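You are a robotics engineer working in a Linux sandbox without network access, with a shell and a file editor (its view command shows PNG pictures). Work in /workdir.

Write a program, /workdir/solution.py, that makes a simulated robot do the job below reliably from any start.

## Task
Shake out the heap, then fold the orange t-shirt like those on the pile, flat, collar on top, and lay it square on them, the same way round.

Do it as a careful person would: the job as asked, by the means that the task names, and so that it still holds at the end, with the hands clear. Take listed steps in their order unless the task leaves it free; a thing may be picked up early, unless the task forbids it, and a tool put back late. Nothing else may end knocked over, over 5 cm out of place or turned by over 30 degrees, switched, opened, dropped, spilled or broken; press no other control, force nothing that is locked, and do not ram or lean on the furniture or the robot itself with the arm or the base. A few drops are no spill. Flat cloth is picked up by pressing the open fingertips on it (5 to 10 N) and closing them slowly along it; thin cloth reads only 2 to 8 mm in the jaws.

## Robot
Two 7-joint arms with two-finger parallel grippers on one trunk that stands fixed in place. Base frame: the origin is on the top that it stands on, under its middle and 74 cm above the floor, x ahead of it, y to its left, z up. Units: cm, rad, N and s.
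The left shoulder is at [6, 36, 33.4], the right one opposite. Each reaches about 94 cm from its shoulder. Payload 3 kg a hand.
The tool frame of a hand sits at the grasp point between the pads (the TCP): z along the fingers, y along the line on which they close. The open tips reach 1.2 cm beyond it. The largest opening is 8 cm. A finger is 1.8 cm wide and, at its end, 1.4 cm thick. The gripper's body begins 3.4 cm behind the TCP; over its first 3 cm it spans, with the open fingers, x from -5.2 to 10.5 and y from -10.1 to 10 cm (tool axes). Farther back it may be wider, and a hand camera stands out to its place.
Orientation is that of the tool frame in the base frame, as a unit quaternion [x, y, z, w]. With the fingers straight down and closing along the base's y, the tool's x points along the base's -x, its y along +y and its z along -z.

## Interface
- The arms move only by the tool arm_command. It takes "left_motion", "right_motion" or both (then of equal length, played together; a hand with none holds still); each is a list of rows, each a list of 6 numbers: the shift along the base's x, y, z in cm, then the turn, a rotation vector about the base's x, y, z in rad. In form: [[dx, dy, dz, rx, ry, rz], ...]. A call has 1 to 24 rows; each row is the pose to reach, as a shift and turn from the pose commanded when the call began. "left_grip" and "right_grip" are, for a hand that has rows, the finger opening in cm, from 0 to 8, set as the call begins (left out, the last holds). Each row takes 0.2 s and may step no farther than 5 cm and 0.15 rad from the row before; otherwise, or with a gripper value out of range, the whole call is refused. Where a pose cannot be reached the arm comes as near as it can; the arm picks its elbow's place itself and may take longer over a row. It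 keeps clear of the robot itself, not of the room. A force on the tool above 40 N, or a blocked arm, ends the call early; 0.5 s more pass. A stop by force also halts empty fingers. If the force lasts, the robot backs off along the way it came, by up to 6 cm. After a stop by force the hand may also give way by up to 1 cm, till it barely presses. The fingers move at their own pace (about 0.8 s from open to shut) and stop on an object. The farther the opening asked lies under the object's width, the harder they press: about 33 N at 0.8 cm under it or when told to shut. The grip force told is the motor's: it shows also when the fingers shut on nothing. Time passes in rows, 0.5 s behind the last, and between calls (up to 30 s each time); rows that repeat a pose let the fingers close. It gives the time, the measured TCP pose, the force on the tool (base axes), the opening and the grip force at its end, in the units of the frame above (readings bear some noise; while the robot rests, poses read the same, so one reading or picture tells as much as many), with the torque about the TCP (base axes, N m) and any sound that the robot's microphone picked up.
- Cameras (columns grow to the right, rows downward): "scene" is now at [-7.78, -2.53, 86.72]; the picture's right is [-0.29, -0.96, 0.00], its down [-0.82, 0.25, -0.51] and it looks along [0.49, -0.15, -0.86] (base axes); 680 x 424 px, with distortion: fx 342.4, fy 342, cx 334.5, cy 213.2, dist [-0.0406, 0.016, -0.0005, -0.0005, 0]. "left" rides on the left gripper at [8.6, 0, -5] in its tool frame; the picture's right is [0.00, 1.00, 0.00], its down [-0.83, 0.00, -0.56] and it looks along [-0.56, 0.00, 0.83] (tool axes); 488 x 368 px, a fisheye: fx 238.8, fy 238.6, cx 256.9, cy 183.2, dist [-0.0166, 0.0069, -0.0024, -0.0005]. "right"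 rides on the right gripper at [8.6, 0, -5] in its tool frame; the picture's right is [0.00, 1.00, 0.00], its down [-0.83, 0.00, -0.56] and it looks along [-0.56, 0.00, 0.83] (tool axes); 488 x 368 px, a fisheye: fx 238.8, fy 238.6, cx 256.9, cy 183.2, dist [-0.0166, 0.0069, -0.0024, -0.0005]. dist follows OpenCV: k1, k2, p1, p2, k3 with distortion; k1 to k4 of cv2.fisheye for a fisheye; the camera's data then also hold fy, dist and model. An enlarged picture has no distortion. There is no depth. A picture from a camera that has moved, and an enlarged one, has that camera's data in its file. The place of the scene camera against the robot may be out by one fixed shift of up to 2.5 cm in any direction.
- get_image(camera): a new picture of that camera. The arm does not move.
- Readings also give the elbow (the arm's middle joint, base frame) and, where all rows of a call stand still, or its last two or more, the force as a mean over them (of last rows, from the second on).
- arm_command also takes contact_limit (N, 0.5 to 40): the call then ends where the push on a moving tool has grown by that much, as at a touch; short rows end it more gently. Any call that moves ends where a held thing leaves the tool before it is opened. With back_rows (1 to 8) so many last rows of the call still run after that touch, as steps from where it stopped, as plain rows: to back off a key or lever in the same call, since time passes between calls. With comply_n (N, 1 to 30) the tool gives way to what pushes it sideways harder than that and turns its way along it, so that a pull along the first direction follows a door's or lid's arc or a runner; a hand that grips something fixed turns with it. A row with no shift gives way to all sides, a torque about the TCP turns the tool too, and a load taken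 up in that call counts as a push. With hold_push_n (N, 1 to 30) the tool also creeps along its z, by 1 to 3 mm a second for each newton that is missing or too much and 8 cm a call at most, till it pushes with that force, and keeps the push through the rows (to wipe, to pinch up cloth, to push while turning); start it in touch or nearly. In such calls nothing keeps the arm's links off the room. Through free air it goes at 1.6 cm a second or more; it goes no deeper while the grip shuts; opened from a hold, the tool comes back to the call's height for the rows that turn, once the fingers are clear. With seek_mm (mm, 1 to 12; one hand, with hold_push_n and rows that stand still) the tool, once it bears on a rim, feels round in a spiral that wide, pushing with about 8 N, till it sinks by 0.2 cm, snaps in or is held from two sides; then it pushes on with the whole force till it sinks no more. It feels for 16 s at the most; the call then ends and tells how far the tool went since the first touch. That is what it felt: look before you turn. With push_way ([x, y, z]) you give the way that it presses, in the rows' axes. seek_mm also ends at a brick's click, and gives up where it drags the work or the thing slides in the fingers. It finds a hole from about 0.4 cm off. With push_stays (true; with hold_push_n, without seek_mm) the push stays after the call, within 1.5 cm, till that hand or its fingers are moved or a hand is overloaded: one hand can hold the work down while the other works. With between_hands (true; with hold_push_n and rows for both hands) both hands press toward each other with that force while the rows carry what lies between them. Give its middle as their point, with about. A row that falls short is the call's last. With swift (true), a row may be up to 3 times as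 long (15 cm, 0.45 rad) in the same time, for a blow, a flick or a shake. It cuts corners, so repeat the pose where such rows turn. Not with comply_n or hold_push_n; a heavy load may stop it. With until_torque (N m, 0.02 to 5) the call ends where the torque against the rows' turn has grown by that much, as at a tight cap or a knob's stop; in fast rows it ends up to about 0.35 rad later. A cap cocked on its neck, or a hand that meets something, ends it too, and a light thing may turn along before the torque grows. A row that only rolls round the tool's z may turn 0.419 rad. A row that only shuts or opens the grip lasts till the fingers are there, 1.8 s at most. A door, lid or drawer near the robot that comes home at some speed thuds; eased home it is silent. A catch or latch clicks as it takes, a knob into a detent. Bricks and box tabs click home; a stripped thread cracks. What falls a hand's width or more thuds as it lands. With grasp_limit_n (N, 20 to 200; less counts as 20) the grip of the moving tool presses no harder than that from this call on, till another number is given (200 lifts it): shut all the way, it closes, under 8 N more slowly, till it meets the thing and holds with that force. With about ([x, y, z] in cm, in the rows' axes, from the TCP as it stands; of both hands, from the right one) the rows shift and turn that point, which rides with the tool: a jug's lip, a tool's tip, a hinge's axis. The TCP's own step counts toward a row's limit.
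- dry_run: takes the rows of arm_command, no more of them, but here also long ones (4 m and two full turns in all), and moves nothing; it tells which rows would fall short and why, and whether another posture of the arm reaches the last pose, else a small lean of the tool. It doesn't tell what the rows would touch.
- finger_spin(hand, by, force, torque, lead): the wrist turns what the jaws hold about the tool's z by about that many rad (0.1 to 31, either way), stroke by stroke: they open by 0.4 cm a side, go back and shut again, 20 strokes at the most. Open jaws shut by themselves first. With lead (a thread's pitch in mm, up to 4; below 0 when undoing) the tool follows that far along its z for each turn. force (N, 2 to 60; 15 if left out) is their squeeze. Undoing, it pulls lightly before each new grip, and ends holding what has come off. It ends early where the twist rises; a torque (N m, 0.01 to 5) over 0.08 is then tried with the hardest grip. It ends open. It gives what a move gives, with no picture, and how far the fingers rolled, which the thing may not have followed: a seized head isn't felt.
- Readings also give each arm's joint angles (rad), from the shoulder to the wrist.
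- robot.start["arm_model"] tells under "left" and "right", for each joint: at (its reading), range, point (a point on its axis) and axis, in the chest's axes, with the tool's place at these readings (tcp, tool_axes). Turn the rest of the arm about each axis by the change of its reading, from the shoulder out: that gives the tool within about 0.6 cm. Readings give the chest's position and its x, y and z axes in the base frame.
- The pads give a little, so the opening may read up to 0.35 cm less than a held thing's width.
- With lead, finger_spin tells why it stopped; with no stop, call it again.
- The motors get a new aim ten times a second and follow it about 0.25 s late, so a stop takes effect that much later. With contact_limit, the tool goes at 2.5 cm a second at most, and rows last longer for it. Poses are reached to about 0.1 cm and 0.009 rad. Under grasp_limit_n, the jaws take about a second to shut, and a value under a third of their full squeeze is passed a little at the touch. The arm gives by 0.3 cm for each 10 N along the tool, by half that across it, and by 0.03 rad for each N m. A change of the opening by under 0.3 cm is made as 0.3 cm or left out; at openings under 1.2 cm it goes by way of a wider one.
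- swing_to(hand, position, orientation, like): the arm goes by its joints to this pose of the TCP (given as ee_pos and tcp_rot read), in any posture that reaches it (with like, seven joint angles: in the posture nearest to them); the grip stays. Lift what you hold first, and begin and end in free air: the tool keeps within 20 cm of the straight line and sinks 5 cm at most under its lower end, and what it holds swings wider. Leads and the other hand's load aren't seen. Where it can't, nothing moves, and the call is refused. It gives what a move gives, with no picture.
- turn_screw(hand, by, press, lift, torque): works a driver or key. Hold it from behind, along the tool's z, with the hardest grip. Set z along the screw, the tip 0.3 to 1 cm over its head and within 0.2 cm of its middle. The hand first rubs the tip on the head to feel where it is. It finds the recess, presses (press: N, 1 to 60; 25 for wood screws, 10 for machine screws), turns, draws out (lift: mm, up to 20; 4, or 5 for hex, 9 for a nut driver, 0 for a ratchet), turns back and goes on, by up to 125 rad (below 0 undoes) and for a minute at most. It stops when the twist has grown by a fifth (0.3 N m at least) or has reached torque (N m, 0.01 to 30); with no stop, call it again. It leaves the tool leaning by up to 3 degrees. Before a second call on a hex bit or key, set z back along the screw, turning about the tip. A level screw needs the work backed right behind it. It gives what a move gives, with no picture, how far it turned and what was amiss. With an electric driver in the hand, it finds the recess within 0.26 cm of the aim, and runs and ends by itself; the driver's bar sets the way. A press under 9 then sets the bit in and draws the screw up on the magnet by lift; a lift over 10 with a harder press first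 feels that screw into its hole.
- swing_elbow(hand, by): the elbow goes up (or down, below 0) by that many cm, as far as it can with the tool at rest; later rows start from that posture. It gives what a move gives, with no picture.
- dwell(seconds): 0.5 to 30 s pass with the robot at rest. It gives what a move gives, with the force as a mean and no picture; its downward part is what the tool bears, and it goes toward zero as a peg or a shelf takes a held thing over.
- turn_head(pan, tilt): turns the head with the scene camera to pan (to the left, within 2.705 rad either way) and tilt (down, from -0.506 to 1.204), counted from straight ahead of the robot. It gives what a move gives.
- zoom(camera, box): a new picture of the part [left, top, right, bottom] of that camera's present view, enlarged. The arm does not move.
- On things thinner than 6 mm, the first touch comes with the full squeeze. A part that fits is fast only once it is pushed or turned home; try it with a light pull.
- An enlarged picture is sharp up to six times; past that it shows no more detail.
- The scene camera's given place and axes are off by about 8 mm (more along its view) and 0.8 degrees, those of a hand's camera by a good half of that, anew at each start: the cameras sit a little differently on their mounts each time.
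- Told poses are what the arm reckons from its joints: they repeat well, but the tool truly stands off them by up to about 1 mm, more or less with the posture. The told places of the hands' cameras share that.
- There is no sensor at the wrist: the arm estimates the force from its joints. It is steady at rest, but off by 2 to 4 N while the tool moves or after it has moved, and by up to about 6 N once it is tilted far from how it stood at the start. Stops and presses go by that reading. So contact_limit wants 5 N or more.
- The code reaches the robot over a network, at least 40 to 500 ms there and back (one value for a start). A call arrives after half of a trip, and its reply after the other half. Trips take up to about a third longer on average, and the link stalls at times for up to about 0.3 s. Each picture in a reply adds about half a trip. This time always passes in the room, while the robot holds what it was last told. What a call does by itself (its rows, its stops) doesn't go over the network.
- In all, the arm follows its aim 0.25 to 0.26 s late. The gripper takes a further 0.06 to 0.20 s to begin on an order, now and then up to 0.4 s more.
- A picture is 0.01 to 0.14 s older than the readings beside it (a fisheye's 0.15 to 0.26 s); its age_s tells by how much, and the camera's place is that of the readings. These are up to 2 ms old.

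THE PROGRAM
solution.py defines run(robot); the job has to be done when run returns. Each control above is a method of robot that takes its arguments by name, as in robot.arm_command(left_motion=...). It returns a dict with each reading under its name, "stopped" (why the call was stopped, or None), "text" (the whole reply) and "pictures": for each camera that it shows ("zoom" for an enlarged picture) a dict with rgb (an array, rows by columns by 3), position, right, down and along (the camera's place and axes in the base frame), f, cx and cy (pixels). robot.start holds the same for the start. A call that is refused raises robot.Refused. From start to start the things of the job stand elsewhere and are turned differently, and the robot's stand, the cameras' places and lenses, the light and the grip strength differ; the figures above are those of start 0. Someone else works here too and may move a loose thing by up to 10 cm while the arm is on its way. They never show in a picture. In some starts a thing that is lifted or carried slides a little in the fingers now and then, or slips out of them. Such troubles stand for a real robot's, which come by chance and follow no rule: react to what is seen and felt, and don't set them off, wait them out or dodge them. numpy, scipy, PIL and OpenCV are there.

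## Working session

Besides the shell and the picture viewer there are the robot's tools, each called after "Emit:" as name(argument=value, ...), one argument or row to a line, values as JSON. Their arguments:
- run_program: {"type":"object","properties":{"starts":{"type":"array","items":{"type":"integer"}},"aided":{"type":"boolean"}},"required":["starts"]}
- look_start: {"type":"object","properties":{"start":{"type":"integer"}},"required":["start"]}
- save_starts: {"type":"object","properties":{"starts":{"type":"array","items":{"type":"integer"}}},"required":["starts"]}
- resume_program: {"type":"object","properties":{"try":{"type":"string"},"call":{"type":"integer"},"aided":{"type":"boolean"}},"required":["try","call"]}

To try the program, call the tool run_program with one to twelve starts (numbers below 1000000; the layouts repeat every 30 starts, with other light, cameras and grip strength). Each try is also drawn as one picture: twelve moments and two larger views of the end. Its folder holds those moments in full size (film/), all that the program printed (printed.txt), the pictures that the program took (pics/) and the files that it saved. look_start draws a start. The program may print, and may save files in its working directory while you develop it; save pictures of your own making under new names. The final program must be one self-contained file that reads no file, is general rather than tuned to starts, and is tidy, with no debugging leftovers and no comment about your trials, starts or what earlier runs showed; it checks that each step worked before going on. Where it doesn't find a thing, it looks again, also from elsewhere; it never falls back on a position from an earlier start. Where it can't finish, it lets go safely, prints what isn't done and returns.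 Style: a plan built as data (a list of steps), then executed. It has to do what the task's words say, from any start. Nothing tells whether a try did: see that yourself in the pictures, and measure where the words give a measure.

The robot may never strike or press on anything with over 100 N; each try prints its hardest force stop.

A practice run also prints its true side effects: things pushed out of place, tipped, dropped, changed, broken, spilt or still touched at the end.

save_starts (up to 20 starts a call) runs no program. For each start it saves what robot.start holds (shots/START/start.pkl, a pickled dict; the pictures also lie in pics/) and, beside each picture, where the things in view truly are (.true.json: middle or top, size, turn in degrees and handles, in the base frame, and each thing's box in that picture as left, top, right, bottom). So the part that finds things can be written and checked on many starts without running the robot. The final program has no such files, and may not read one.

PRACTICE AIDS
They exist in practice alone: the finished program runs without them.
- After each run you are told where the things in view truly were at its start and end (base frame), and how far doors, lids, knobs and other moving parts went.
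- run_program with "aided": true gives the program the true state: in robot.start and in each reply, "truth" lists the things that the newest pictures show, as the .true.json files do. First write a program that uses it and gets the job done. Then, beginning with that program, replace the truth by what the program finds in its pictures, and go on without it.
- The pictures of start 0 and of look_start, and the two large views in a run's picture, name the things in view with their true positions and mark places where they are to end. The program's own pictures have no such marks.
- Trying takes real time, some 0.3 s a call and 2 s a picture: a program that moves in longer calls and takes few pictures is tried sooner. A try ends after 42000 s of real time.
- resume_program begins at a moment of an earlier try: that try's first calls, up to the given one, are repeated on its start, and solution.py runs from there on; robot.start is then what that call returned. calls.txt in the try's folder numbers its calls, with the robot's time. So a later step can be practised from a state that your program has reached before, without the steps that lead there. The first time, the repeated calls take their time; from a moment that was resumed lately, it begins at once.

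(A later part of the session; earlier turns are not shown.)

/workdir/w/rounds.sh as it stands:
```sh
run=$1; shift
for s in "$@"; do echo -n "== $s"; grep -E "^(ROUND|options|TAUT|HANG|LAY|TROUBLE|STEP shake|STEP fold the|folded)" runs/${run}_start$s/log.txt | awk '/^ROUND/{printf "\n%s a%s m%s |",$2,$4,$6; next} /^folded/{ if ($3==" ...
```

Emit:
run_program(
  starts=[36,37,38,39,40,41,42,43,44,45,46,47],
)

```text
start 36: the program ran to its end; ended at 298 s after 172 calls; force stops 0; side effects: none; picture: runs/020_start36/film.png
truly, at the start (base frame, cm): orange t-shirt middle [41.5, -19.4, 2.7], its own corners (two of the hem, then the upper outer ends) [[42.5, -19.0, 0.1], [36.6, -18.4, 0.1], [32.6, -18.0, 0.2], [50.6, -20.4, 0.1]], the middle of its top edge [33.4, -12.3, 0.3], 24% lying open
truly, at the end (base frame, cm): orange t-shirt middle [32.2, 29.5, 6.3], its own corners (two of the hem, then the upper outer ends) [[24.0, 25.2, 6.1], [23.8, 32.0, 5.6], [22.2, 32.5, 5.9], [28.8, 29.5, 6.9]], the middle of its top edge [23.0, 21.9, 5.1], 30% lying open
wall 7153

start 37: the program ran to its end; ended at 923 s after 511 calls; force stops 0; side effects: none; picture: runs/020_start37/film.png
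truly, at the start (base frame, cm): orange t-shirt middle [40.7, -18.7, 2.8], its own corners (two of the hem, then the upper outer ends) [[45.8, -14.6, 0.2], [37.0, -12.0, 0.2], [33.0, -12.9, 0.1], [50.0, -19.8, 0.1]], the middle of its top edge [33.3, -25.7, 0.2], 20% lying open
truly, at the end (base frame, cm): orange t-shirt middle [32.9, 32.6, 6.4], its own corners (two of the hem, then the upper outer ends) [[20.3, 28.3, 5.1], [24.7, 37.4, 6.3], [31.2, 42.8, 4.4], [32.4, 35.7, 7.7]], the middle of its top edge [22.6, 35.3, 5.1], 27% lying open
Setback at 'spread the shirt and fold one side in': the shirt does not lie open.
Setback at 'spread the shirt and fold one side in': the shirt does not lie open.
Setback at 'spread the shirt and fold one side in': the shirt does not lie open.
wall 17054

start 38: the program ran to its end; ended at 265 s after 152 calls; force stops 0; side effects: none; picture: runs/020_start38/film.png
truly, at the start (base frame, cm): orange t-shirt middle [40.7, -17.9, 2.7], its own corners (two of the hem, then the upper outer ends) [[40.9, -16.8, 0.1], [37.4, -21.6, 0.1], [35.0, -24.8, 0.2], [46.2, -10.5, 0.1]], the middle of its top edge [30.5, -21.3, 0.3], 25% lying open
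truly, at the end (base frame, cm): orange t-shirt middle [33.5, 34.2, 6.4], its own corners (two of the hem, then the upper outer ends) [[30.4, 23.6, 6.0], [26.0, 33.7, 6.5], [25.6, 38.3, 6.1], [34.3, 32.7, 7.3]], the middle of its top edge [22.2, 29.6, 5.1], 29% lying open
wall 6579

start 39: the program ran to its end; ended at 500 s after 281 calls; force stops 0; side effects: none; picture: runs/020_start39/film.png
truly, at the start (base frame, cm): orange t-shirt middle [40.5, -17.8, 2.7], its own corners (two of the hem, then the upper outer ends) [[40.5, -16.7, 0.1], [37.8, -21.9, 0.1], [35.8, -25.4, 0.2], [45.0, -9.8, 0.1]], the middle of its top edge [30.9, -22.5, 0.3], 25% lying open
truly, at the end (base frame, cm): orange t-shirt middle [34.7, 30.2, 6.4], its own corners (two of the hem, then the upper outer ends) [[25.8, 23.7, 5.5], [27.4, 32.3, 5.7], [26.4, 36.4, 5.1], [33.2, 32.5, 8.2]], the middle of its top edge [23.2, 27.2, 5.1], 27% lying open
Setback: the cloth is no longer where it was.
Setback at 'fold it in half': a grip lies off the table.
wall 9693

start 40: the program ran to its end; ended at 290 s after 136 calls; force stops 0; side effects: none; picture: runs/020_start40/film.png
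truly, at the start (base frame, cm): orange t-shirt middle [40.9, -19.5, 2.8], its own corners (two of the hem, then the upper outer ends) [[47.4, -19.8, 0.2], [42.6, -12.0, 0.2], [39.1, -10.0, 0.1], [47.0, -26.5, 0.1]], the middle of its top edge [30.7, -19.6, 0.2], 20% lying open
truly, at the end (base frame, cm): orange t-shirt middle [33.0, 29.2, 6.4], its own corners (two of the hem, then the upper outer ends) [[21.8, 21.1, 6.3], [26.1, 33.0, 5.8], [25.1, 33.3, 5.9], [28.7, 27.8, 8.3]], the middle of its top edge [22.8, 24.3, 5.7], 28% lying open
wall 6835

start 41: the program ran to its end; ended at 979 s after 497 calls; force stops 2, the hardest at 57 N; side effects: none; picture: runs/020_start41/film.png
truly, at the start (base frame, cm): orange t-shirt middle [39.2, -18.4, 2.8], its own corners (two of the hem, then the upper outer ends) [[35.3, -13.1, 0.2], [32.4, -21.9, 0.2], [33.1, -25.8, 0.1], [40.7, -9.2, 0.1]], the middle of its top edge [45.9, -26.1, 0.2], 20% lying open
truly, at the end (base frame, cm): orange t-shirt middle [38.4, -10.9, 0.2], its own corners (two of the hem, then the upper outer ends) [[56.3, -29.5, -1.0], [56.6, -2.3, -6.2], [36.2, 11.0, 0.1], [27.7, -31.5, 0.9]], the middle of its top edge [22.9, -6.0, 0.9], 81% lying open
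Setback at 'shake out the heap': the cloth slipped from the fingers.
Setback at 'spread the shirt and fold one side in': the shirt does not lie open.
Setback at 'spread the shirt and fold one side in': the shirt does not lie open.
Setback: the cloth slipped from the fingers.
Setback at 'spread the shirt and fold one side in': the shirt does not lie open.
wall 20157

start 42: the program ran to its end; ended at 355 s after 192 calls; force stops 0; side effects: none; picture: runs/020_start42/film.png
truly, at the start (base frame, cm): orange t-shirt middle [41.3, -18.6, 2.7], its own corners (two of the hem, then the upper outer ends) [[42.0, -17.7, 0.1], [36.6, -20.0, 0.1], [32.9, -21.5, 0.2], [49.8, -15.1, 0.1]], the middle of its top edge [30.9, -16.2, 0.3], 24% lying open
truly, at the end (base frame, cm): orange t-shirt middle [32.5, 36.5, 6.2], its own corners (two of the hem, then the upper outer ends) [[22.7, 28.9, 4.7], [26.9, 44.2, 6.9], [27.4, 45.9, 6.8], [32.7, 38.8, 6.3]], the middle of its top edge [20.5, 37.8, 5.1], 31% lying open
wall 8097

start 43: the program ran to its end; ended at 799 s after 366 calls; force stops 0; side effects: none; picture: runs/020_start43/film.png
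truly, at the start (base frame, cm): orange t-shirt middle [40.2, -20.3, 2.8], its own corners (two of the hem, then the upper outer ends) [[43.2, -26.1, 0.2], [47.5, -18.0, 0.2], [47.4, -14.0, 0.1], [37.3, -29.2, 0.1]], the middle of its top edge [34.9, -11.6, 0.2], 21% lying open
truly, at the end (base frame, cm): orange t-shirt middle [35.2, 32.4, 6.1], its own corners (two of the hem, then the upper outer ends) [[27.3, 26.6, 6.0], [28.4, 38.9, 6.3], [30.9, 38.8, 6.6], [31.9, 34.2, 7.9]], the middle of its top edge [22.9, 33.0, 5.1], 30% lying open
Setback at 'lay it on the pile': it is not square on the pile.
wall 14025

start 44: the program ran to its end; ended at 1133 s after 614 calls; force stops 0; side effects: none; picture: runs/020_start44/film.png
truly, at the start (base frame, cm): orange t-shirt middle [39.5, -20.3, 2.8], its own corners (two of the hem, then the upper outer ends) [[38.1, -26.7, 0.2], [46.6, -23.2, 0.2], [49.1, -20.0, 0.1], [31.6, -25.3, 0.1]], the middle of its top edge [40.8, -10.2, 0.2], 20% lying open
truly, at the end (base frame, cm): orange t-shirt middle [40.1, 34.7, 6.5], its own corners (two of the hem, then the upper outer ends) [[29.3, 31.3, 5.4], [32.1, 38.5, 6.4], [32.9, 40.0, 6.6], [37.6, 36.7, 8.3]], the middle of its top edge [29.6, 30.4, 6.0], 26% lying open
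Setback: the cloth slipped from the fingers.
Setback at 'spread the shirt and fold one side in': the shirt does not lie open.
Setback at 'fold it in half': a grip lies off the table.
Setback at 'fold it in half': it measures 17.3 by 19.8 cm.
Not neat after 'fold it in half': it measures 17.6 by 20.1 cm.
wall 20272

start 45: the program ran to its end; ended at 313 s after 174 calls; force stops 0; side effects: none; picture: runs/020_start45/film.png
truly, at the start (base frame, cm): orange t-shirt middle [39.2, -17.7, 2.7], its own corners (two of the hem, then the upper outer ends) [[38.5, -16.9, 0.1], [40.2, -22.6, 0.1], [41.2, -26.4, 0.2], [36.8, -8.8, 0.1]], the middle of its top edge [35.7, -27.8, 0.3], 24% lying open
truly, at the end (base frame, cm): orange t-shirt middle [34.7, 31.8, 6.4], its own corners (two of the hem, then the upper outer ends) [[27.4, 23.6, 5.8], [26.7, 34.0, 6.0], [27.3, 38.5, 6.9], [30.8, 32.6, 8.1]], the middle of its top edge [24.3, 26.9, 5.1], 28% lying open
wall 7729

start 46: the program ran to its end; ended at 1030 s after 489 calls; force stops 0; side effects: none; picture: runs/020_start46/film.png
truly, at the start (base frame, cm): orange t-shirt middle [39.1, -20.2, 2.8], its own corners (two of the hem, then the upper outer ends) [[35.9, -25.9, 0.2], [45.0, -25.2, 0.2], [48.4, -22.9, 0.1], [30.1, -22.5, 0.1]], the middle of its top edge [43.6, -11.0, 0.2], 20% lying open
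truly, at the end (base frame, cm): orange t-shirt middle [29.9, 27.8, 6.3], its own corners (two of the hem, then the upper outer ends) [[22.1, 22.0, 5.1], [23.6, 32.0, 5.4], [23.0, 34.6, 5.4], [24.5, 28.1, 6.9]], the middle of its top edge [16.9, 28.3, 4.9], 31% lying open
Setback: the cloth slipped from the fingers.
Setback at 'spread the shirt and fold one side in': the shirt does not lie open.
Setback at 'spread the shirt and fold one side in': the shirt does not lie open.
wall 17755

start 47: the program ran to its end; ended at 308 s after 171 calls; force stops 0; side effects: none; picture: runs/020_start47/film.png
truly, at the start (base frame, cm): orange t-shirt middle [38.8, -20.6, 2.7], its own corners (two of the hem, then the upper outer ends) [[38.6, -21.7, 0.1], [42.3, -17.2, 0.1], [45.0, -14.2, 0.2], [32.7, -27.6, 0.1]], the middle of its top edge [49.2, -18.1, 0.3], 25% lying open
truly, at the end (base frame, cm): orange t-shirt middle [30.7, 25.9, 6.4], its own corners (two of the hem, then the upper outer ends) [[22.3, 24.7, 5.1], [26.8, 31.6, 5.3], [25.5, 33.9, 5.5], [26.4, 28.6, 6.3]], the middle of its top edge [17.8, 26.9, 4.8], 29% lying open
wall 7310
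```

```bash
cd /workdir; bash w/rounds.sh 020 36 37 38 39 40 41 42 43 44 45 46 47 | cut -c1-170 | sed -e "s/'//g"
```

```text
== 36
STEP shake out the heap s39.6 f23.7 p2 hl0.0 -> flat
t=60 a0.47 m54 | [(4.5, None, | s32.1 f37.8 p0 hl-1.4 -> left
t=92 a0.79 m93 | [(11.1, left, | s34.7 f35.3 p41 hl25.2 -> left
t=121 a0.79 m88 | cover 0.99 off [-1.1 -0.5 -0.1 0.3 0.4 0.5 0. -0.7 -0.4 -0.3 -0.1] {hem: 0.7, sleeve: 0.4, shoulder: 2.5} | [(9.4, left, | s35.7 f36.2 p0 hl4.0 
t=154 a0.80 m102 | [(11.3, left, | s36.2 f34.6 p37 hl21.5 -> left
t=184 a0.77 m96 | cover 1.00 off [-1.4 -1.1 -0.7 -0.4 -0.4 -0.4 -0.8 -1.8 -1.8 -1.4 -1.6] {hem: 0.2, sleeve: 0.8, shoulder: 1.5} |
STEP fold the other side in
== 37
STEP shake out the heap s47.1 f8.3 p3 hl0.0 -> flat
t=72 a0.44 m45 | [(4.4, None, | s37.5 f23.4 p20 hl0.0 -> flat
t=105 a0.70 m56 | [(4.0, None, | s28.1 f32.6 p32 hl0.0 -> flat
t=154 a0.82 m69 | [(3.8, None, | s39.1 f19.8 p0 hl0.0 -> flat
t=187 a0.58 m68 | [(3.0, None, | s31.9 f31.7 p15 hl-4.0 -> left
t=221 a0.66 m48 | [(2.1, None, | s46.6 f14.8 p0 hl0.0 -> flat
t=252 a0.51 m47 | [(2.7, None, | s24.3 f35.0 p2 hl0.0 -> flat
t=281 a0.66 m68 |
TROUBLE the shirt does not lie open
STEP shake out the heap s51.5 f15.3 p12 hl0.0 -> flat
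t=348 a0.53 m48 | [(3.3, None, | s29.4 f29.6 p17 hl0.0 -> flat
t=376 a0.55 m51 | [(1.2, None, | s26.4 f27.2 p20 hl0.0 -> flat
t=406 a0.59 m66 | [(2.8, None, | s28.1 f30.1 p11 hl0.0 -> flat
t=435 a0.52 m57 | [(2.7, None, | s27.8 f31.0 p33 hl0.0 -> flat
t=463 a0.63 m53 |
TROUBLE the shirt does not lie open
STEP shake out the heap s44.5 f9.8 p0 hl0.0 -> flat
t=522 a0.43 m46 | [(3.3, None, | s27.5 f27.8 p10 hl0.0 -> flat
t=550 a0.59 m64 | [(4.5, right, | s28.7 f29.4 p6 hl0.0 -> flat
t=592 a0.55 m59 | [(2.8, None, | s37.0 f21.4 p47 hl0.0 -> flat
t=627 a0.60 m69 | [(2.7, None, | s25.8 f41.3 p5 hl0.0 -> flat
t=658 a0.82 m63 |
TROUBLE the shirt does not lie open
STEP shake out the heap s52.6 f14.5 p0 hl0.0 -> flat
t=720 a0.58 m78 | [(10.1, left, | s33.4 f32.1 p45 hl20.7 -> left
t=752 a0.75 m89 | cover 0.99 off [-4. -3.2 -2.4 -1.9 -1.1 -0.7 -0.6 -0.4 0.4 0.5 0.6] {hem: 1.0, sleeve: 0.0, shoulder: 1.3} | [(9.8, left, | s34.4 f34.8 p0 hl8.6
t=782 a0.75 m101 | [(11.4, left, | s34.8 f34.4 p37 hl23.9 -> left
t=812 a0.78 m92 | cover 1.00 off [-0.6 -0.5 -0.3 -0.3 -0.4 -0.5 -0.8 -1.4 -1.6 -1.6 -1.8] {hem: 0.7, sleeve: 0.7, shoulder: 0.7} |
STEP fold the other side in
== 38
STEP shake out the heap s39.3 f13.9 p4 hl0.0 -> flat
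t=61 a0.38 m53 | [(4.3, None, | s28.8 f37.4 p45 hl0.0 -> flat
t=101 a0.86 m93 | [(6.2, left, | s30.3 f32.3 p2 hl0.0 -> flat
t=132 a0.83 m91 | [(10.3, left, | s35.7 f35.0 p47 hl32.7 -> left
t=161 a0.80 m100 | cover 0.99 off [-0.1 0.4 0.6 0.7 0.8 0.8 0.6 0.2 -0.4 -0.6 -1.1] {hem: 0.1, sleeve: 0.1, shoulder: 0.8} |
STEP fold the other side in
== 39
STEP shake out the heap s42.8 f17.0 p0 hl0.0 -> flat
t=65 a0.70 m95 | [(6.0, left, |
TROUBLE the cloth is no longer where it was
t=86 a0.69 m97 | [(5.1, None, | s33.7 f32.6 p24 hl-21.2 -> right
t=123 a0.53 m49 | [(8.5, left, | s33.2 f31.6 p0 hl3.5 -> left
t=160 a0.75 m93 | [(11.4, left, | s33.2 f35.7 p37 hl23.9 -> left
t=193 a0.80 m102 | cover 1.00 off [ 0.9 1.1 1.3 1.3 1.3 1.1 0.8 0.2 -0.3 -0.4 -0.7] {hem: 0.4, sleeve: 0.0, shoulder: 0.5} |
STEP fold the other side in
TROUBLE a grip lies off the table
STEP shake out the heap s42.7 f18.6 p2 hl0.0 -> flat
t=283 a0.43 m53 | [(4.2, None, | s35.4 f32.3 p21 hl-12.5 -> right
t=315 a0.46 m47 | [(8.5, left, | s34.5 f31.0 p0 hl4.6 -> left
t=355 a0.77 m93 | [(11.4, left, | s33.5 f36.8 p34 hl26.8 -> left
t=389 a0.80 m100 | cover 1.00 off [ 0.4 0.5 0.7 0.8 0.7 0.7 0.4 -0.4 -0.7 -0.8 -1.1] {hem: 0.4, sleeve: 0.7, shoulder: 1.1} |
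STEP fold the other side in
== 40
STEP shake out the heap s39.7 f16.2 p0 hl0.0 -> flat
t=76 a0.48 m53 | [(4.5, None, | s36.6 f37.0 p1 hl5.2 -> left
t=114 a0.80 m93 | [(10.2, left, | s37.9 f35.2 p48 hl32.9 -> left
t=154 a0.79 m82 | cover 0.99 off [-1. -0.8 -0.4 -0.2 0. -0. -0.1 -1.4 -1.2 -1.3 -1.3] {hem: 0.4, sleeve: 0.4, shoulder: 1.9} |
STEP fold the other side in
== 41
STEP shake out the heap
TROUBLE the cloth slipped from the fingers
STEP shake out the heap s45.1 f18.9 p0 hl0.0 -> flat
t=124 a0.33 m46 | [(3.7, None, | s41.2 f17.6 p7 hl0.0 -> flat
t=162 a0.34 m41 | [(4.3, None, | s38.7 f16.6 p1 hl0.0 -> flat
t=194 a0.29 m45 | [(3.4, None, | s38.6 f16.7 p2 hl0.0 -> flat
t=230 a0.29 m46 | [(3.9, None, | s48.7 f15.8 p0 hl0.0 -> flat
t=267 a0.39 m51 | [(3.0, None, | s38.7 f20.2 p14 hl0.0 -> flat
t=298 a0.41 m61 | [(4.2, None, | s46.5 f17.2 p1 hl0.0 -> flat
t=329 a0.31 m40 | [(3.0, None, | s33.3 f21.3 p11 hl0.0 -> flat
t=364 a0.35 m53 |
TROUBLE the shirt does not lie open
STEP shake out the heap s44.5 f20.6 p9 hl0.0 -> flat
t=428 a0.47 m41 | [(1.9, None, | s32.7 f22.5 p3 hl0.0 -> flat
t=461 a0.47 m52 | [(3.5, None, | s49.7 f18.0 p2 hl0.0 -> flat
t=495 a0.52 m73 | [(8.1, right, | s35.4 f41.0 p32 hl-17.3 -> right
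t=528 a0.45 m43 | [(8.5, left, | s35.7 f35.8 p0 hl19.4 -> left
t=570 a0.63 m71 | [(11.3, left, | s54.5 f2.2 p0 hl0.0 -> flat
t=603 a0.29 m32 | [(2.9, None, | s31.3 f24.2 p0 hl0.0 -> flat
t=636 a0.44 m45 | [(3.6, None, | s29.5 f26.9 p22 hl0.0 -> flat
t=670 a0.41 m54 |
TROUBLE the shirt does not lie open
STEP shake out the heap s46.0 f15.4 p1 hl0.0 -> flat
t=737 a0.31 m39 | [(3.3, None, | s35.3 f17.8 p8 hl0.0 -> flat
t=768 a0.37 m61 | [(5.1, None, | s51.5 f9.8 p0 hl0.0 -> flat
t=804 a0.28 m44 | [(3.9, None, |
TROUBLE the cloth slipped from the fingers
t=840 a0.19 m37 |
TROUBLE the shirt does not lie open
STEP shake out the heap s28.8 f21.3 p11 hl0.0 -> flat
t=909 a0.42 m55 | [(4.7, None, | s53.8 f17.2 p34 hl0.0 -> flat
t=946 a0.61 m85 | [(2.6, None, | s32.9 f41.2 p9 hl0.0 -> flat
t=978 a0.83 m87 |
== 42
STEP shake out the heap s42.2 f17.9 p3 hl0.0 -> flat
t=71 a0.78 m106 | [(5.4, right, | s35.0 f32.8 p32 hl-10.0 -> right
t=106 a0.48 m48 | [(8.5, left, | s35.2 f30.0 p0 hl0.0 -> flat
t=151 a0.89 m107 | [(7.6, left, | s24.4 f42.7 p42 hl0.0 -> flat
t=182 a0.78 m76 | [(7.1, left, | s31.9 f35.3 p0 hl16.0 -> left
t=210 a0.67 m96 | [(11.7, left, | s34.5 f35.8 p43 hl28.5 -> left
t=238 a0.81 m103 | cover 1.00 off [ 1.1 1.1 1.1 1. 0.9 0.8 0.6 0.2 0.2 0.1 -0.1] {hem: 0.5, sleeve: 0.2, shoulder: 0.5} |
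STEP fold the other side in
== 43
STEP shake out the heap s36.1 f18.3 p0 hl0.0 -> flat
t=82 a0.47 m52 | [(4.5, None, | s34.5 f36.9 p0 hl2.9 -> left
t=123 a0.78 m97 | [(11.5, left, | s34.8 f35.5 p33 hl27.4 -> left
t=160 a0.80 m104 | cover 1.00 off [ 0.3 0.3 0.2 0.2 0.2 -0. 0.4 0.8 0.7 0.5 0.4] {hem: 0.5, sleeve: 0.2, shoulder: 0.2} |
STEP fold the other side in
TROUBLE it is not square on the pile
STEP shake out the heap s46.0 f21.6 p0 hl0.0 -> flat
t=418 a0.71 m88 | [(3.0, None, | s32.4 f36.7 p33 hl20.2 -> left
t=460 a0.65 m43 | cover 0.65 off [6. 6.4 6.6 6.7 6.7 6.4 7.2 7.1 7.4 7.2 6.7] {hem: 7.0, sleeve: 4.2} | [(5.2, None, | s29.7 f42.2 p1 hl0.0 -> flat
t=498 a0.84 m97 | [(8.2, right, | s33.3 f33.6 p0 hl-4.0 -> right
t=542 a0.46 m47 | [(8.5, left, | s32.7 f37.3 p35 hl34.0 -> left
t=587 a0.72 m90 | cover 1.00 off [-0.3 -0.4 -0.3 -0.5 -0.7 -1.1 -1.5 -1.9 -2.3 -1.8 -2. ] {hem: 1.4, sleeve: 0.5, shoulder: 0.5} | [(10.0, left, | s34.3 f39.3 p1 
t=622 a0.79 m99 | [(11.5, left, | s33.0 f40.4 p37 hl28.7 -> left
t=661 a0.80 m101 | cover 1.00 off [-0.1 0.1 0.2 0.2 0.2 0.1 0.3 1.1 1.1 1. 0.8] {hem: 0.3, sleeve: 0.5, shoulder: 0.3} |
STEP fold the other side in
== 44
STEP shake out the heap s40.4 f22.2 p1 hl0.0 -> flat
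t=64 a0.42 m53 | [(3.3, None, | s34.4 f33.6 p1 hl-9.0 -> right
t=98 a0.40 m42 | [(8.5, left, | s38.1 f22.2 p11 hl0.0 -> flat
t=139 a0.65 m72 | [(7.7, right, | s34.5 f42.5 p1 hl-4.5 -> right
t=174 a0.46 m53 | [(8.5, left, |
TROUBLE the cloth slipped from the fingers
t=213 a0.29 m53 | [(2.8, None, | s28.2 f34.5 p3 hl0.0 -> flat
t=241 a0.61 m68 | [(8.9, left, | s30.9 f38.4 p49 hl15.9 -> left
t=277 a0.66 m54 | cover 0.67 off [ 7. 7.1 6.6 6.4 6.1 6.3 6.3 5.1 4.9 3.9 -9.1] {sleeve: 3.9} |
TROUBLE the shirt does not lie open
STEP shake out the heap s38.9 f24.5 p20 hl0.0 -> flat
t=337 a0.51 m64 | [(2.6, None, | s38.2 f27.4 p0 hl0.0 -> flat
t=369 a0.53 m62 | [(4.1, None, | s31.0 f31.3 p1 hl-12.3 -> right
t=414 a0.47 m48 | [(8.5, left, | s31.7 f23.4 p0 hl0.0 -> flat
t=452 a0.58 m65 | [(6.4, left, | s39.9 f24.4 p0 hl0.0 -> flat
t=484 a0.73 m96 | [(7.8, left, | s34.3 f37.1 p0 hl8.6 -> left
t=515 a0.75 m91 | [(11.3, left, | s35.3 f42.5 p42 hl29.2 -> left
t=549 a0.79 m94 | cover 0.99 off [-0.1 0.3 0.5 0.6 0.7 0.6 0.5 -0.6 -1.1 -1.1 -1. ] {hem: 0.5, sleeve: 0.1, shoulder: 1.4} |
STEP fold the other side in
TROUBLE a grip lies off the table
STEP shake out the heap s46.2 f32.4 p57 hl0.0 -> flat
t=654 a0.54 m74 | [(8.1, right, | s34.1 f42.2 p0 hl-8.4 -> right
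t=691 a0.50 m43 | [(8.5, left, | s33.9 f32.1 p54 hl17.8 -> left
t=729 a0.62 m84 | cover 0.93 off [-4.5 -3.9 -3.5 -3.5 -3.6 -3.8 -4.3 -6.8 -7.1 -7.8 -9. ] {hem: 1.1, sleeve: 0.2, shoulder: 1.4} | [(9.8, left, | s35.7 f42.9 p0 h
t=762 a0.82 m99 | [(11.3, left, | s33.2 f43.6 p37 hl22.4 -> left
t=795 a0.82 m91 | cover 0.99 off [0. 0.4 0.9 1.2 1.3 1.4 1.4 0.7 0. 0.1 0.2] {hem: 0.1, sleeve: 0.6, shoulder: 2.2} |
STEP fold the other side in
TROUBLE it measures 17.3 by 19.8 cm
STEP shake out the heap s30.7 f26.2 p14 hl0.0 -> flat
t=917 a0.39 m62 | [(4.9, None, | s36.2 f37.0 p38 hl-17.8 -> right
t=948 a0.44 m43 | [(8.5, left, | s35.6 f37.5 p0 hl10.2 -> left
t=989 a0.73 m96 | [(11.7, left, | s35.3 f42.7 p48 hl29.0 -> left
t=1023 a0.80 m96 | cover 0.99 off [-0.2 0.2 0.5 0.7 0.8 0.9 0.9 -0. -0.9 -0.8 -0.9] {hem: 0.7, sleeve: 0.5, shoulder: 1.4} |
STEP fold the other side in
== 45
STEP shake out the heap s42.8 f26.1 p53 hl0.0 -> flat
t=67 a0.49 m67 | [(4.6, None, | s31.7 f36.7 p3 hl7.6 -> left
t=112 a0.63 m55 | [(4.8, None, | s41.6 f24.1 p44 hl0.0 -> flat
t=148 a0.52 m64 | [(2.7, None, | s43.8 f22.7 p0 hl0.0 -> flat
t=175 a0.51 m68 | [(11.6, left, | s34.0 f41.2 p50 hl29.7 -> left
t=204 a0.77 m103 | cover 1.00 off [-1.1 -0.8 -0.6 -0.5 -0.5 -0.7 -0.5 -0.3 -0.3 -0.4 -0.6] {hem: 0.1, sleeve: 0.4, shoulder: 0.2} |
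STEP fold the other side in
== 46
STEP shake out the heap s36.9 f17.1 p3 hl0.0 -> flat
t=75 a0.42 m54 | [(4.7, None, | s36.1 f31.1 p32 hl-8.7 -> right
t=112 a0.42 m42 | [(8.5, left, | s35.9 f30.1 p7 hl2.6 -> left
t=162 a0.62 m65 | [(9.4, left, |
TROUBLE the cloth slipped from the fingers
t=203 a0.28 m48 | [(2.3, None, | s24.2 f37.1 p35 hl0.0 -> flat
t=239 a0.61 m54 | [(4.2, None, | s36.2 f26.4 p0 hl0.0 -> flat
t=273 a0.63 m68 | [(8.3, left, | s38.8 f26.7 p42 hl0.0 -> flat
t=313 a0.65 m51 |
TROUBLE the shirt does not lie open
STEP shake out the heap s51.6 f17.2 p0 hl0.0 -> flat
t=385 a0.66 m87 | [(6.9, right, | s31.1 f35.5 p31 hl-27.2 -> right
t=423 a0.45 m56 | [(8.5, left, | s29.5 f30.8 p0 hl0.0 -> flat
t=469 a0.73 m61 | [(3.4, None, | s28.8 f33.8 p3 hl0.0 -> flat
t=511 a0.75 m80 | [(3.5, None, | s25.3 f36.1 p0 hl0.0 -> flat
t=555 a0.73 m71 |
TROUBLE the shirt does not lie open
STEP shake out the heap s46.5 f17.8 p0 hl0.0 -> flat
t=629 a0.52 m76 | [(3.5, None, | s33.7 f33.1 p25 hl16.9 -> left
t=669 a0.64 m54 | cover 0.61 off [6.9 7. 7. 6.7 6.1 5.6 4.6 5. 5.5 5.7 4.8] {hem: 5.8, sleeve: 3.8} | [(5.2, None, | s52.6 f15.8 p0 hl0.0 -> flat
t=708 a0.57 m67 | [(6.7, right, | s33.1 f37.7 p30 hl-31.1 -> right
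t=744 a0.49 m52 | [(8.5, left, | s30.0 f34.1 p2 hl0.0 -> flat
t=791 a0.80 m65 | [(4.8, left, | s31.9 f35.6 p42 hl33.5 -> left
t=829 a0.65 m94 | cover 0.94 off [-0.1 -0.8 -1.3 -1.8 -2.6 -3.3 -4.3 -6.1 -6.6 -6. -7.8] {hem: 0.3, sleeve: 0.3, shoulder: 0.2} | [(10.7, left, | s34.8 f34.5 p0 h
t=866 a0.78 m100 | [(11.9, left, | s34.4 f35.9 p20 hl20.0 -> left
t=903 a0.77 m101 | cover 1.00 off [-0.1 -0.1 0.2 0.4 0.5 0.5 0.1 -0.4 -0.3 -0.2 -0.3] {hem: 0.3, sleeve: 0.1, shoulder: 0.2} |
STEP fold the other side in
== 47
STEP shake out the heap s49.7 f19.2 p28 hl0.0 -> flat
t=69 a0.63 m80 | [(8.6, left, | s32.2 f35.6 p1 hl4.6 -> left
t=104 a0.70 m60 | [(5.1, None, | s29.0 f36.7 p34 hl0.0 -> flat
t=134 a0.90 m111 | [(6.6, left, | s31.1 f33.7 p6 hl17.0 -> left
t=164 a0.60 m89 | [(11.4, left, | s34.9 f34.2 p56 hl17.6 -> left
t=196 a0.78 m102 | cover 1.00 off [-1. -0.4 0. 0.2 0.3 0.2 -0.4 -0.3 0. 0.2 0.4] {hem: 0.3, sleeve: 0.1, shoulder: 0.8} |
STEP fold the other side in
```

```bash
cd /workdir; python3 w/stacks.py 020 36 37 38 39 40 42 43 44 45 46 47;  for s in 36 37 38 39 40 42 43 44 45 46 47; do echo "== $s"; grep -E "^(MEASURE|PLACE|DONE)" runs/020_start$s/log.txt | grep -v "PLACE -1.0 45" | cut -c1-110; done
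```

```text
== 36
MEASURE strip [ 43.1 -11.9] -91 17.3 x 43.3 fill 1.00 jut [0.8 1.4]
MEASURE packet [ 42.  -18.1] -88 17.9 x 22.2 fill 1.01 jut [0.3 1.4]
DONE print shift [ 0.7 -0.8] overhang [1.4 1.4] turn 6
== 37
MEASURE strip [ 42.9 -11.5] -93 16.6 x 44.2 fill 1.01 jut [1.2 1. ]
MEASURE packet [ 43.2 -17.7] -90 17.4 x 21.7 fill 1.00 jut [1.1 1.1]
DONE print shift [-0.5  0.6] overhang [1.5 1. ] turn 3
== 38
MEASURE strip [ 42.8 -10.1] -92 17.4 x 43.5 fill 1.01 jut [0.7 1.3]
MEASURE packet [ 43.1 -18.4] -88 17.4 x 22.0 fill 1.00 jut [0.8 1.3]
DONE print shift [ 0.  -1.4] overhang [1.5 1.7] turn 4
== 39
MEASURE strip [42.2 -9.5] -92 17.4 x 42.6 fill 0.99 jut [0.6 1.4]
MEASURE strip [ 43.  -10.5] -92 17.0 x 42.9 fill 1.01 jut [0.4 1.4]
MEASURE packet [ 42.4 -18.8] -88 17.0 x 21.3 fill 1.00 jut [0.4 1.2]
DONE print shift [ 0.2 -1.7] overhang [0.6 1.5] turn 3
== 40
MEASURE strip [ 44.9 -11.2] -89 18.0 x 43.8 fill 0.97 jut [1.2 1.3]
MEASURE packet [ 43.7 -16.9] -85 19.3 x 21.5 fill 1.00 jut [0.9 1.7]
DONE print shift [-0.7 -0.8] overhang [2.2 0.5] turn 3
== 42
MEASURE strip [ 42.4 -11.5] -95 19.3 x 43.0 fill 1.00 jut [0.4 1.2]
MEASURE packet [ 41.8 -18.5] -94 19.0 x 21.8 fill 1.01 jut [0.3 1. ]
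DONE print shift [ 1.2 -0.5] overhang [2.  1.7] turn 2
== 43
MEASURE strip [ 42.4 -12.4] -97 18.9 x 42.9 fill 1.00 jut [0.5 1.1]
MEASURE packet [ 42.2 -18.8] -98 18.7 x 22.3 fill 1.00 jut [1.2 0.9]
DONE print shift [ 1.5 -0.3] overhang [2.5 1.9] turn -3
MEASURE strip [ 42.4 -10.3] -94 19.0 x 42.7 fill 1.01 jut [0.6 1.1]
MEASURE packet [ 41.8 -18.5] -96 18.8 x 22.5 fill 1.01 jut [0.9 1.4]
DONE print shift [ 0.6 -1.4] overhang [1.4 1.8] turn -2
== 44
MEASURE strip [ 43.9 -10.1] -89 17.6 x 42.7 fill 0.98 jut [1.  1.1]
MEASURE strip [43.2 -8.3] -88 17.3 x 43.5 fill 1.00 jut [0.9 1.1]
MEASURE packet [ 43.2 -17.9] -86 17.3 x 19.8 fill 1.00 jut [0.8 1.7]
MEASURE strip [43.2 -9.8] -90 17.4 x 42.9 fill 1.00 jut [0.8 1.3]
MEASURE packet [ 42.  -18.5] -85 17.6 x 20.1 fill 1.01 jut [0.6 1.3]
DONE print shift [ 0.8 -1.3] overhang [1.5 0.9] turn 5
== 45
MEASURE strip [ 42.8 -10.4] -93 17.7 x 43.3 fill 1.00 jut [0.7 0.9]
MEASURE packet [ 42.3 -19.2] -87 18.2 x 22.0 fill 1.00 jut [0.4 1. ]
DONE print shift [ 1.1 -0.1] overhang [1.8 1.8] turn 3
== 46
MEASURE strip [ 43.8 -11.9] -93 18.2 x 41.9 fill 1.00 jut [0.4 1.2]
MEASURE packet [ 44.1 -19.7] -91 18.2 x 21.1 fill 1.01 jut [0.7 1.1]
DONE print shift [-0.5 -2.8] overhang [1.6 2.4] turn -4
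== 47
MEASURE strip [ 42.6 -13.1] -89 17.2 x 42.6 fill 0.99 jut [0.7 1.1]
MEASURE packet [ 41.3 -19.8] -86 17.7 x 22.6 fill 1.01 jut [0.5 1. ]
DONE print shift [ 1.5 -1.9] overhang [1.  1.8] turn 1
```

View /tmp/a.png

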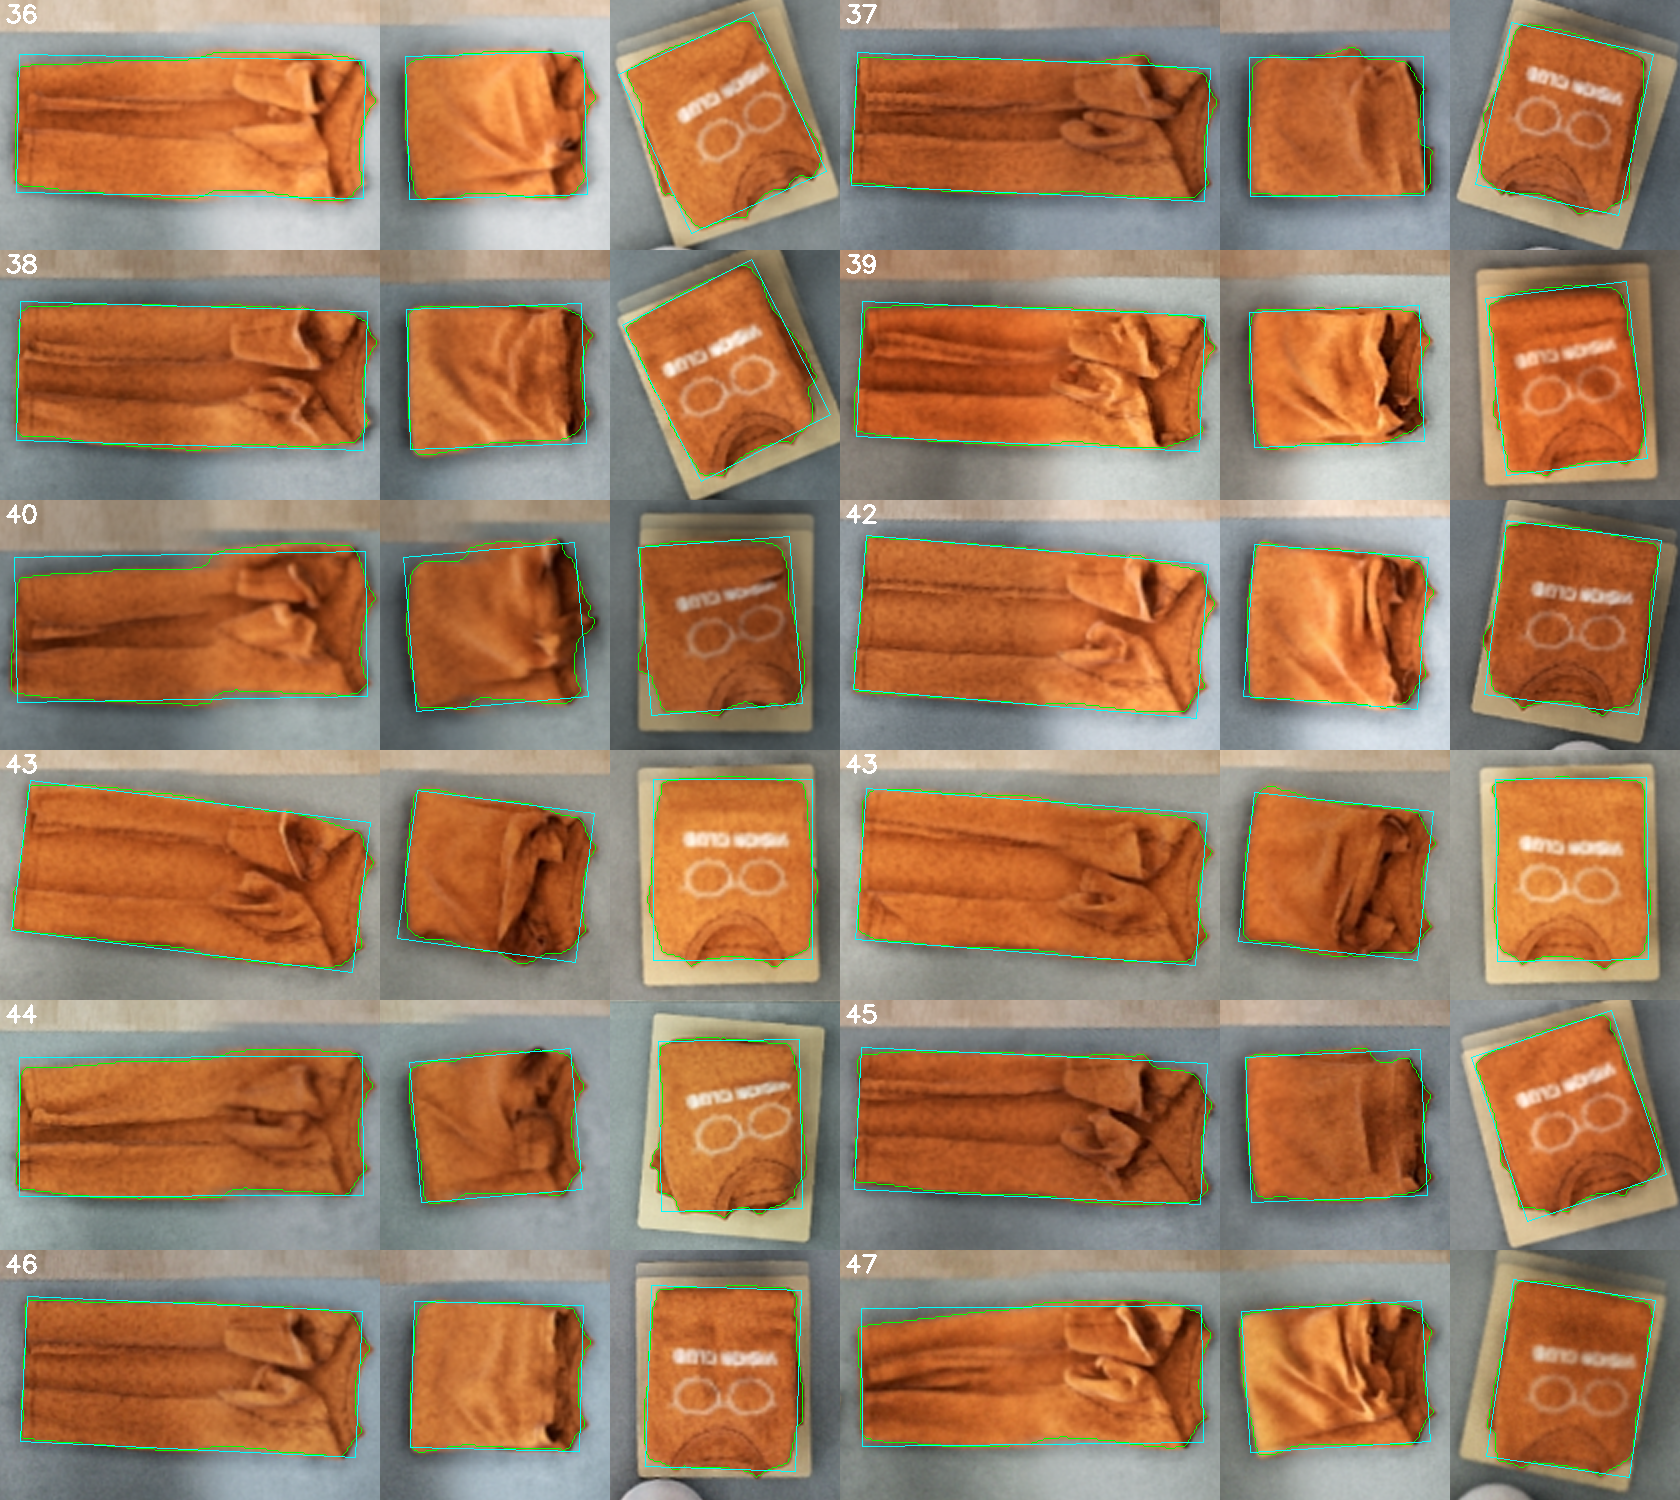

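```bash
cd /workdir; cat w/seq.py; python3 w/seq.py 020 37:0:200 41:0:200
```

```text
import sys,glob,cv2,numpy as np,re
run=sys.argv[1]; rows=[]
for a in sys.argv[2:]:
    s,lo,hi=(a.split(':')+['0','99'])[:3]; cols=[]; cur=None
    for f in sorted(glob.glob(f'/workdir/runs/{run}_start{s}/d*_*.png'),key=lambda f:int(re.search(r'/d(\d+)_',f).group(1))):
        k=f.split('_')[-1][:-4]
        if k=='survey': cur={'s':f}; cols.append(cur)
        elif cur is not None and k in('pair','face') and k not in cur: cur[k]=f
    T=[]
    for c in cols[int(lo):int(hi)][:9]:
        a=cv2.imread(c['s']); 
        if 'pair' in c:
            b=cv2.imread(c['pair']); m=(b==(255,0,255)).all(-1); a[cv2.dilate(m.astype(np.uint8),np.ones((9,9)))>0]=(255,255,255)
        a=cv2.resize(a[60:480,320:860],(220,171),interpolation=cv2.INTER_AREA)
        f=cv2.resize(cv2.imread(c['face']),(220,150),interpolation=cv2.INTER_AREA) if 'face' in c else np.zeros((150,220,3),np.uint8)
        t=np.vstack([a,f]); cv2.putText(t,s+':'+c['s'].split('/d')[-1].split('_')[0],(3,14),0,0.5,(0,0,0),2); T.append(t)
    rows.append(np.hstack(T+[T[0]*0]*(9-len(T))))
cv2.imwrite('/tmp/a.png',np.vstack(rows))
```

View /tmp/a.png

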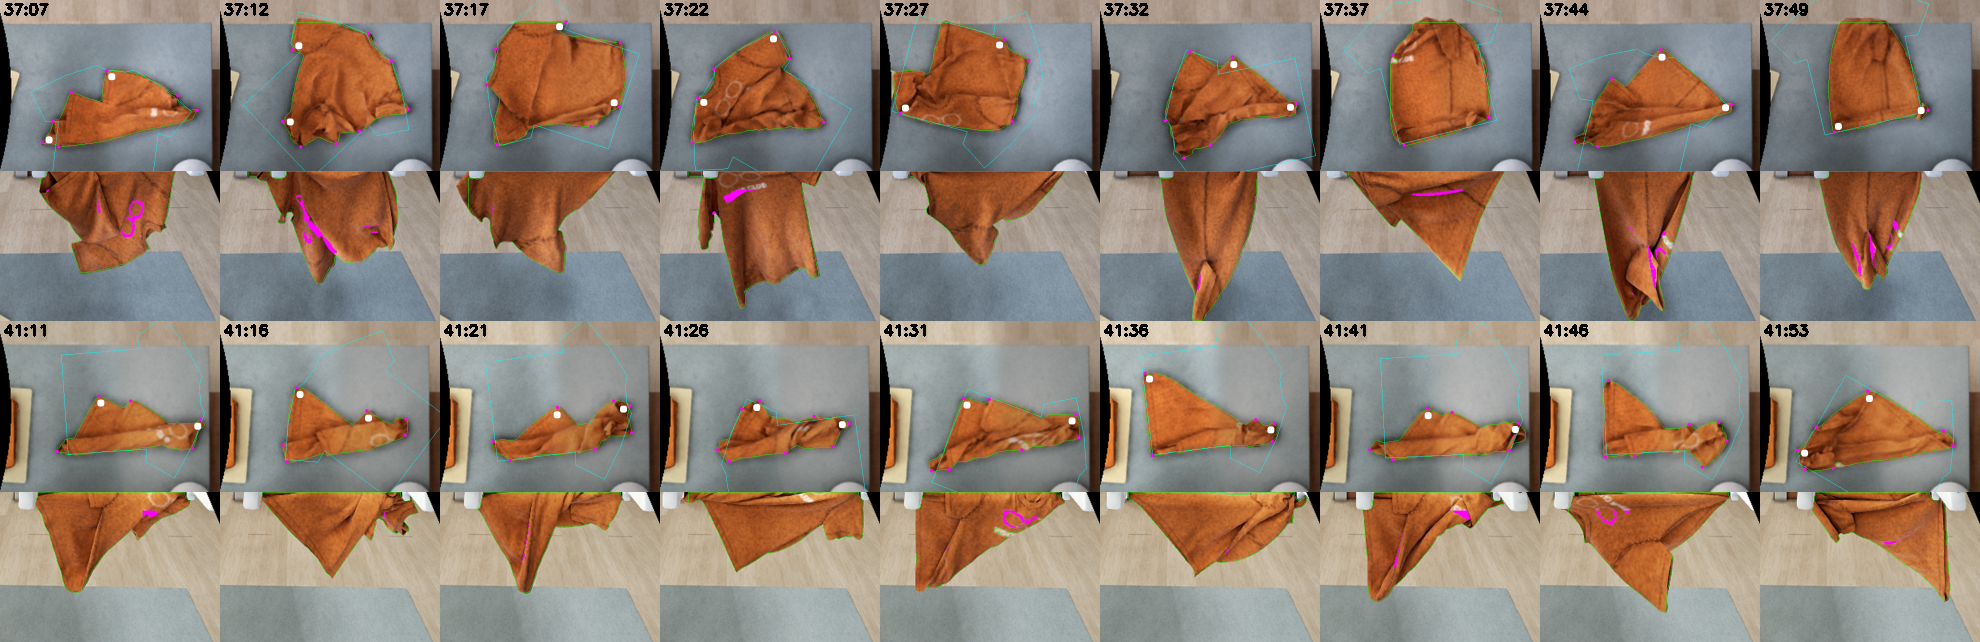

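```bash
cd /workdir; python3 w/seq.py 020 37:9:18 41:9:18 41:18:27 46:0:9 46:9:18 44:0:9
```

```text
(no output)
```

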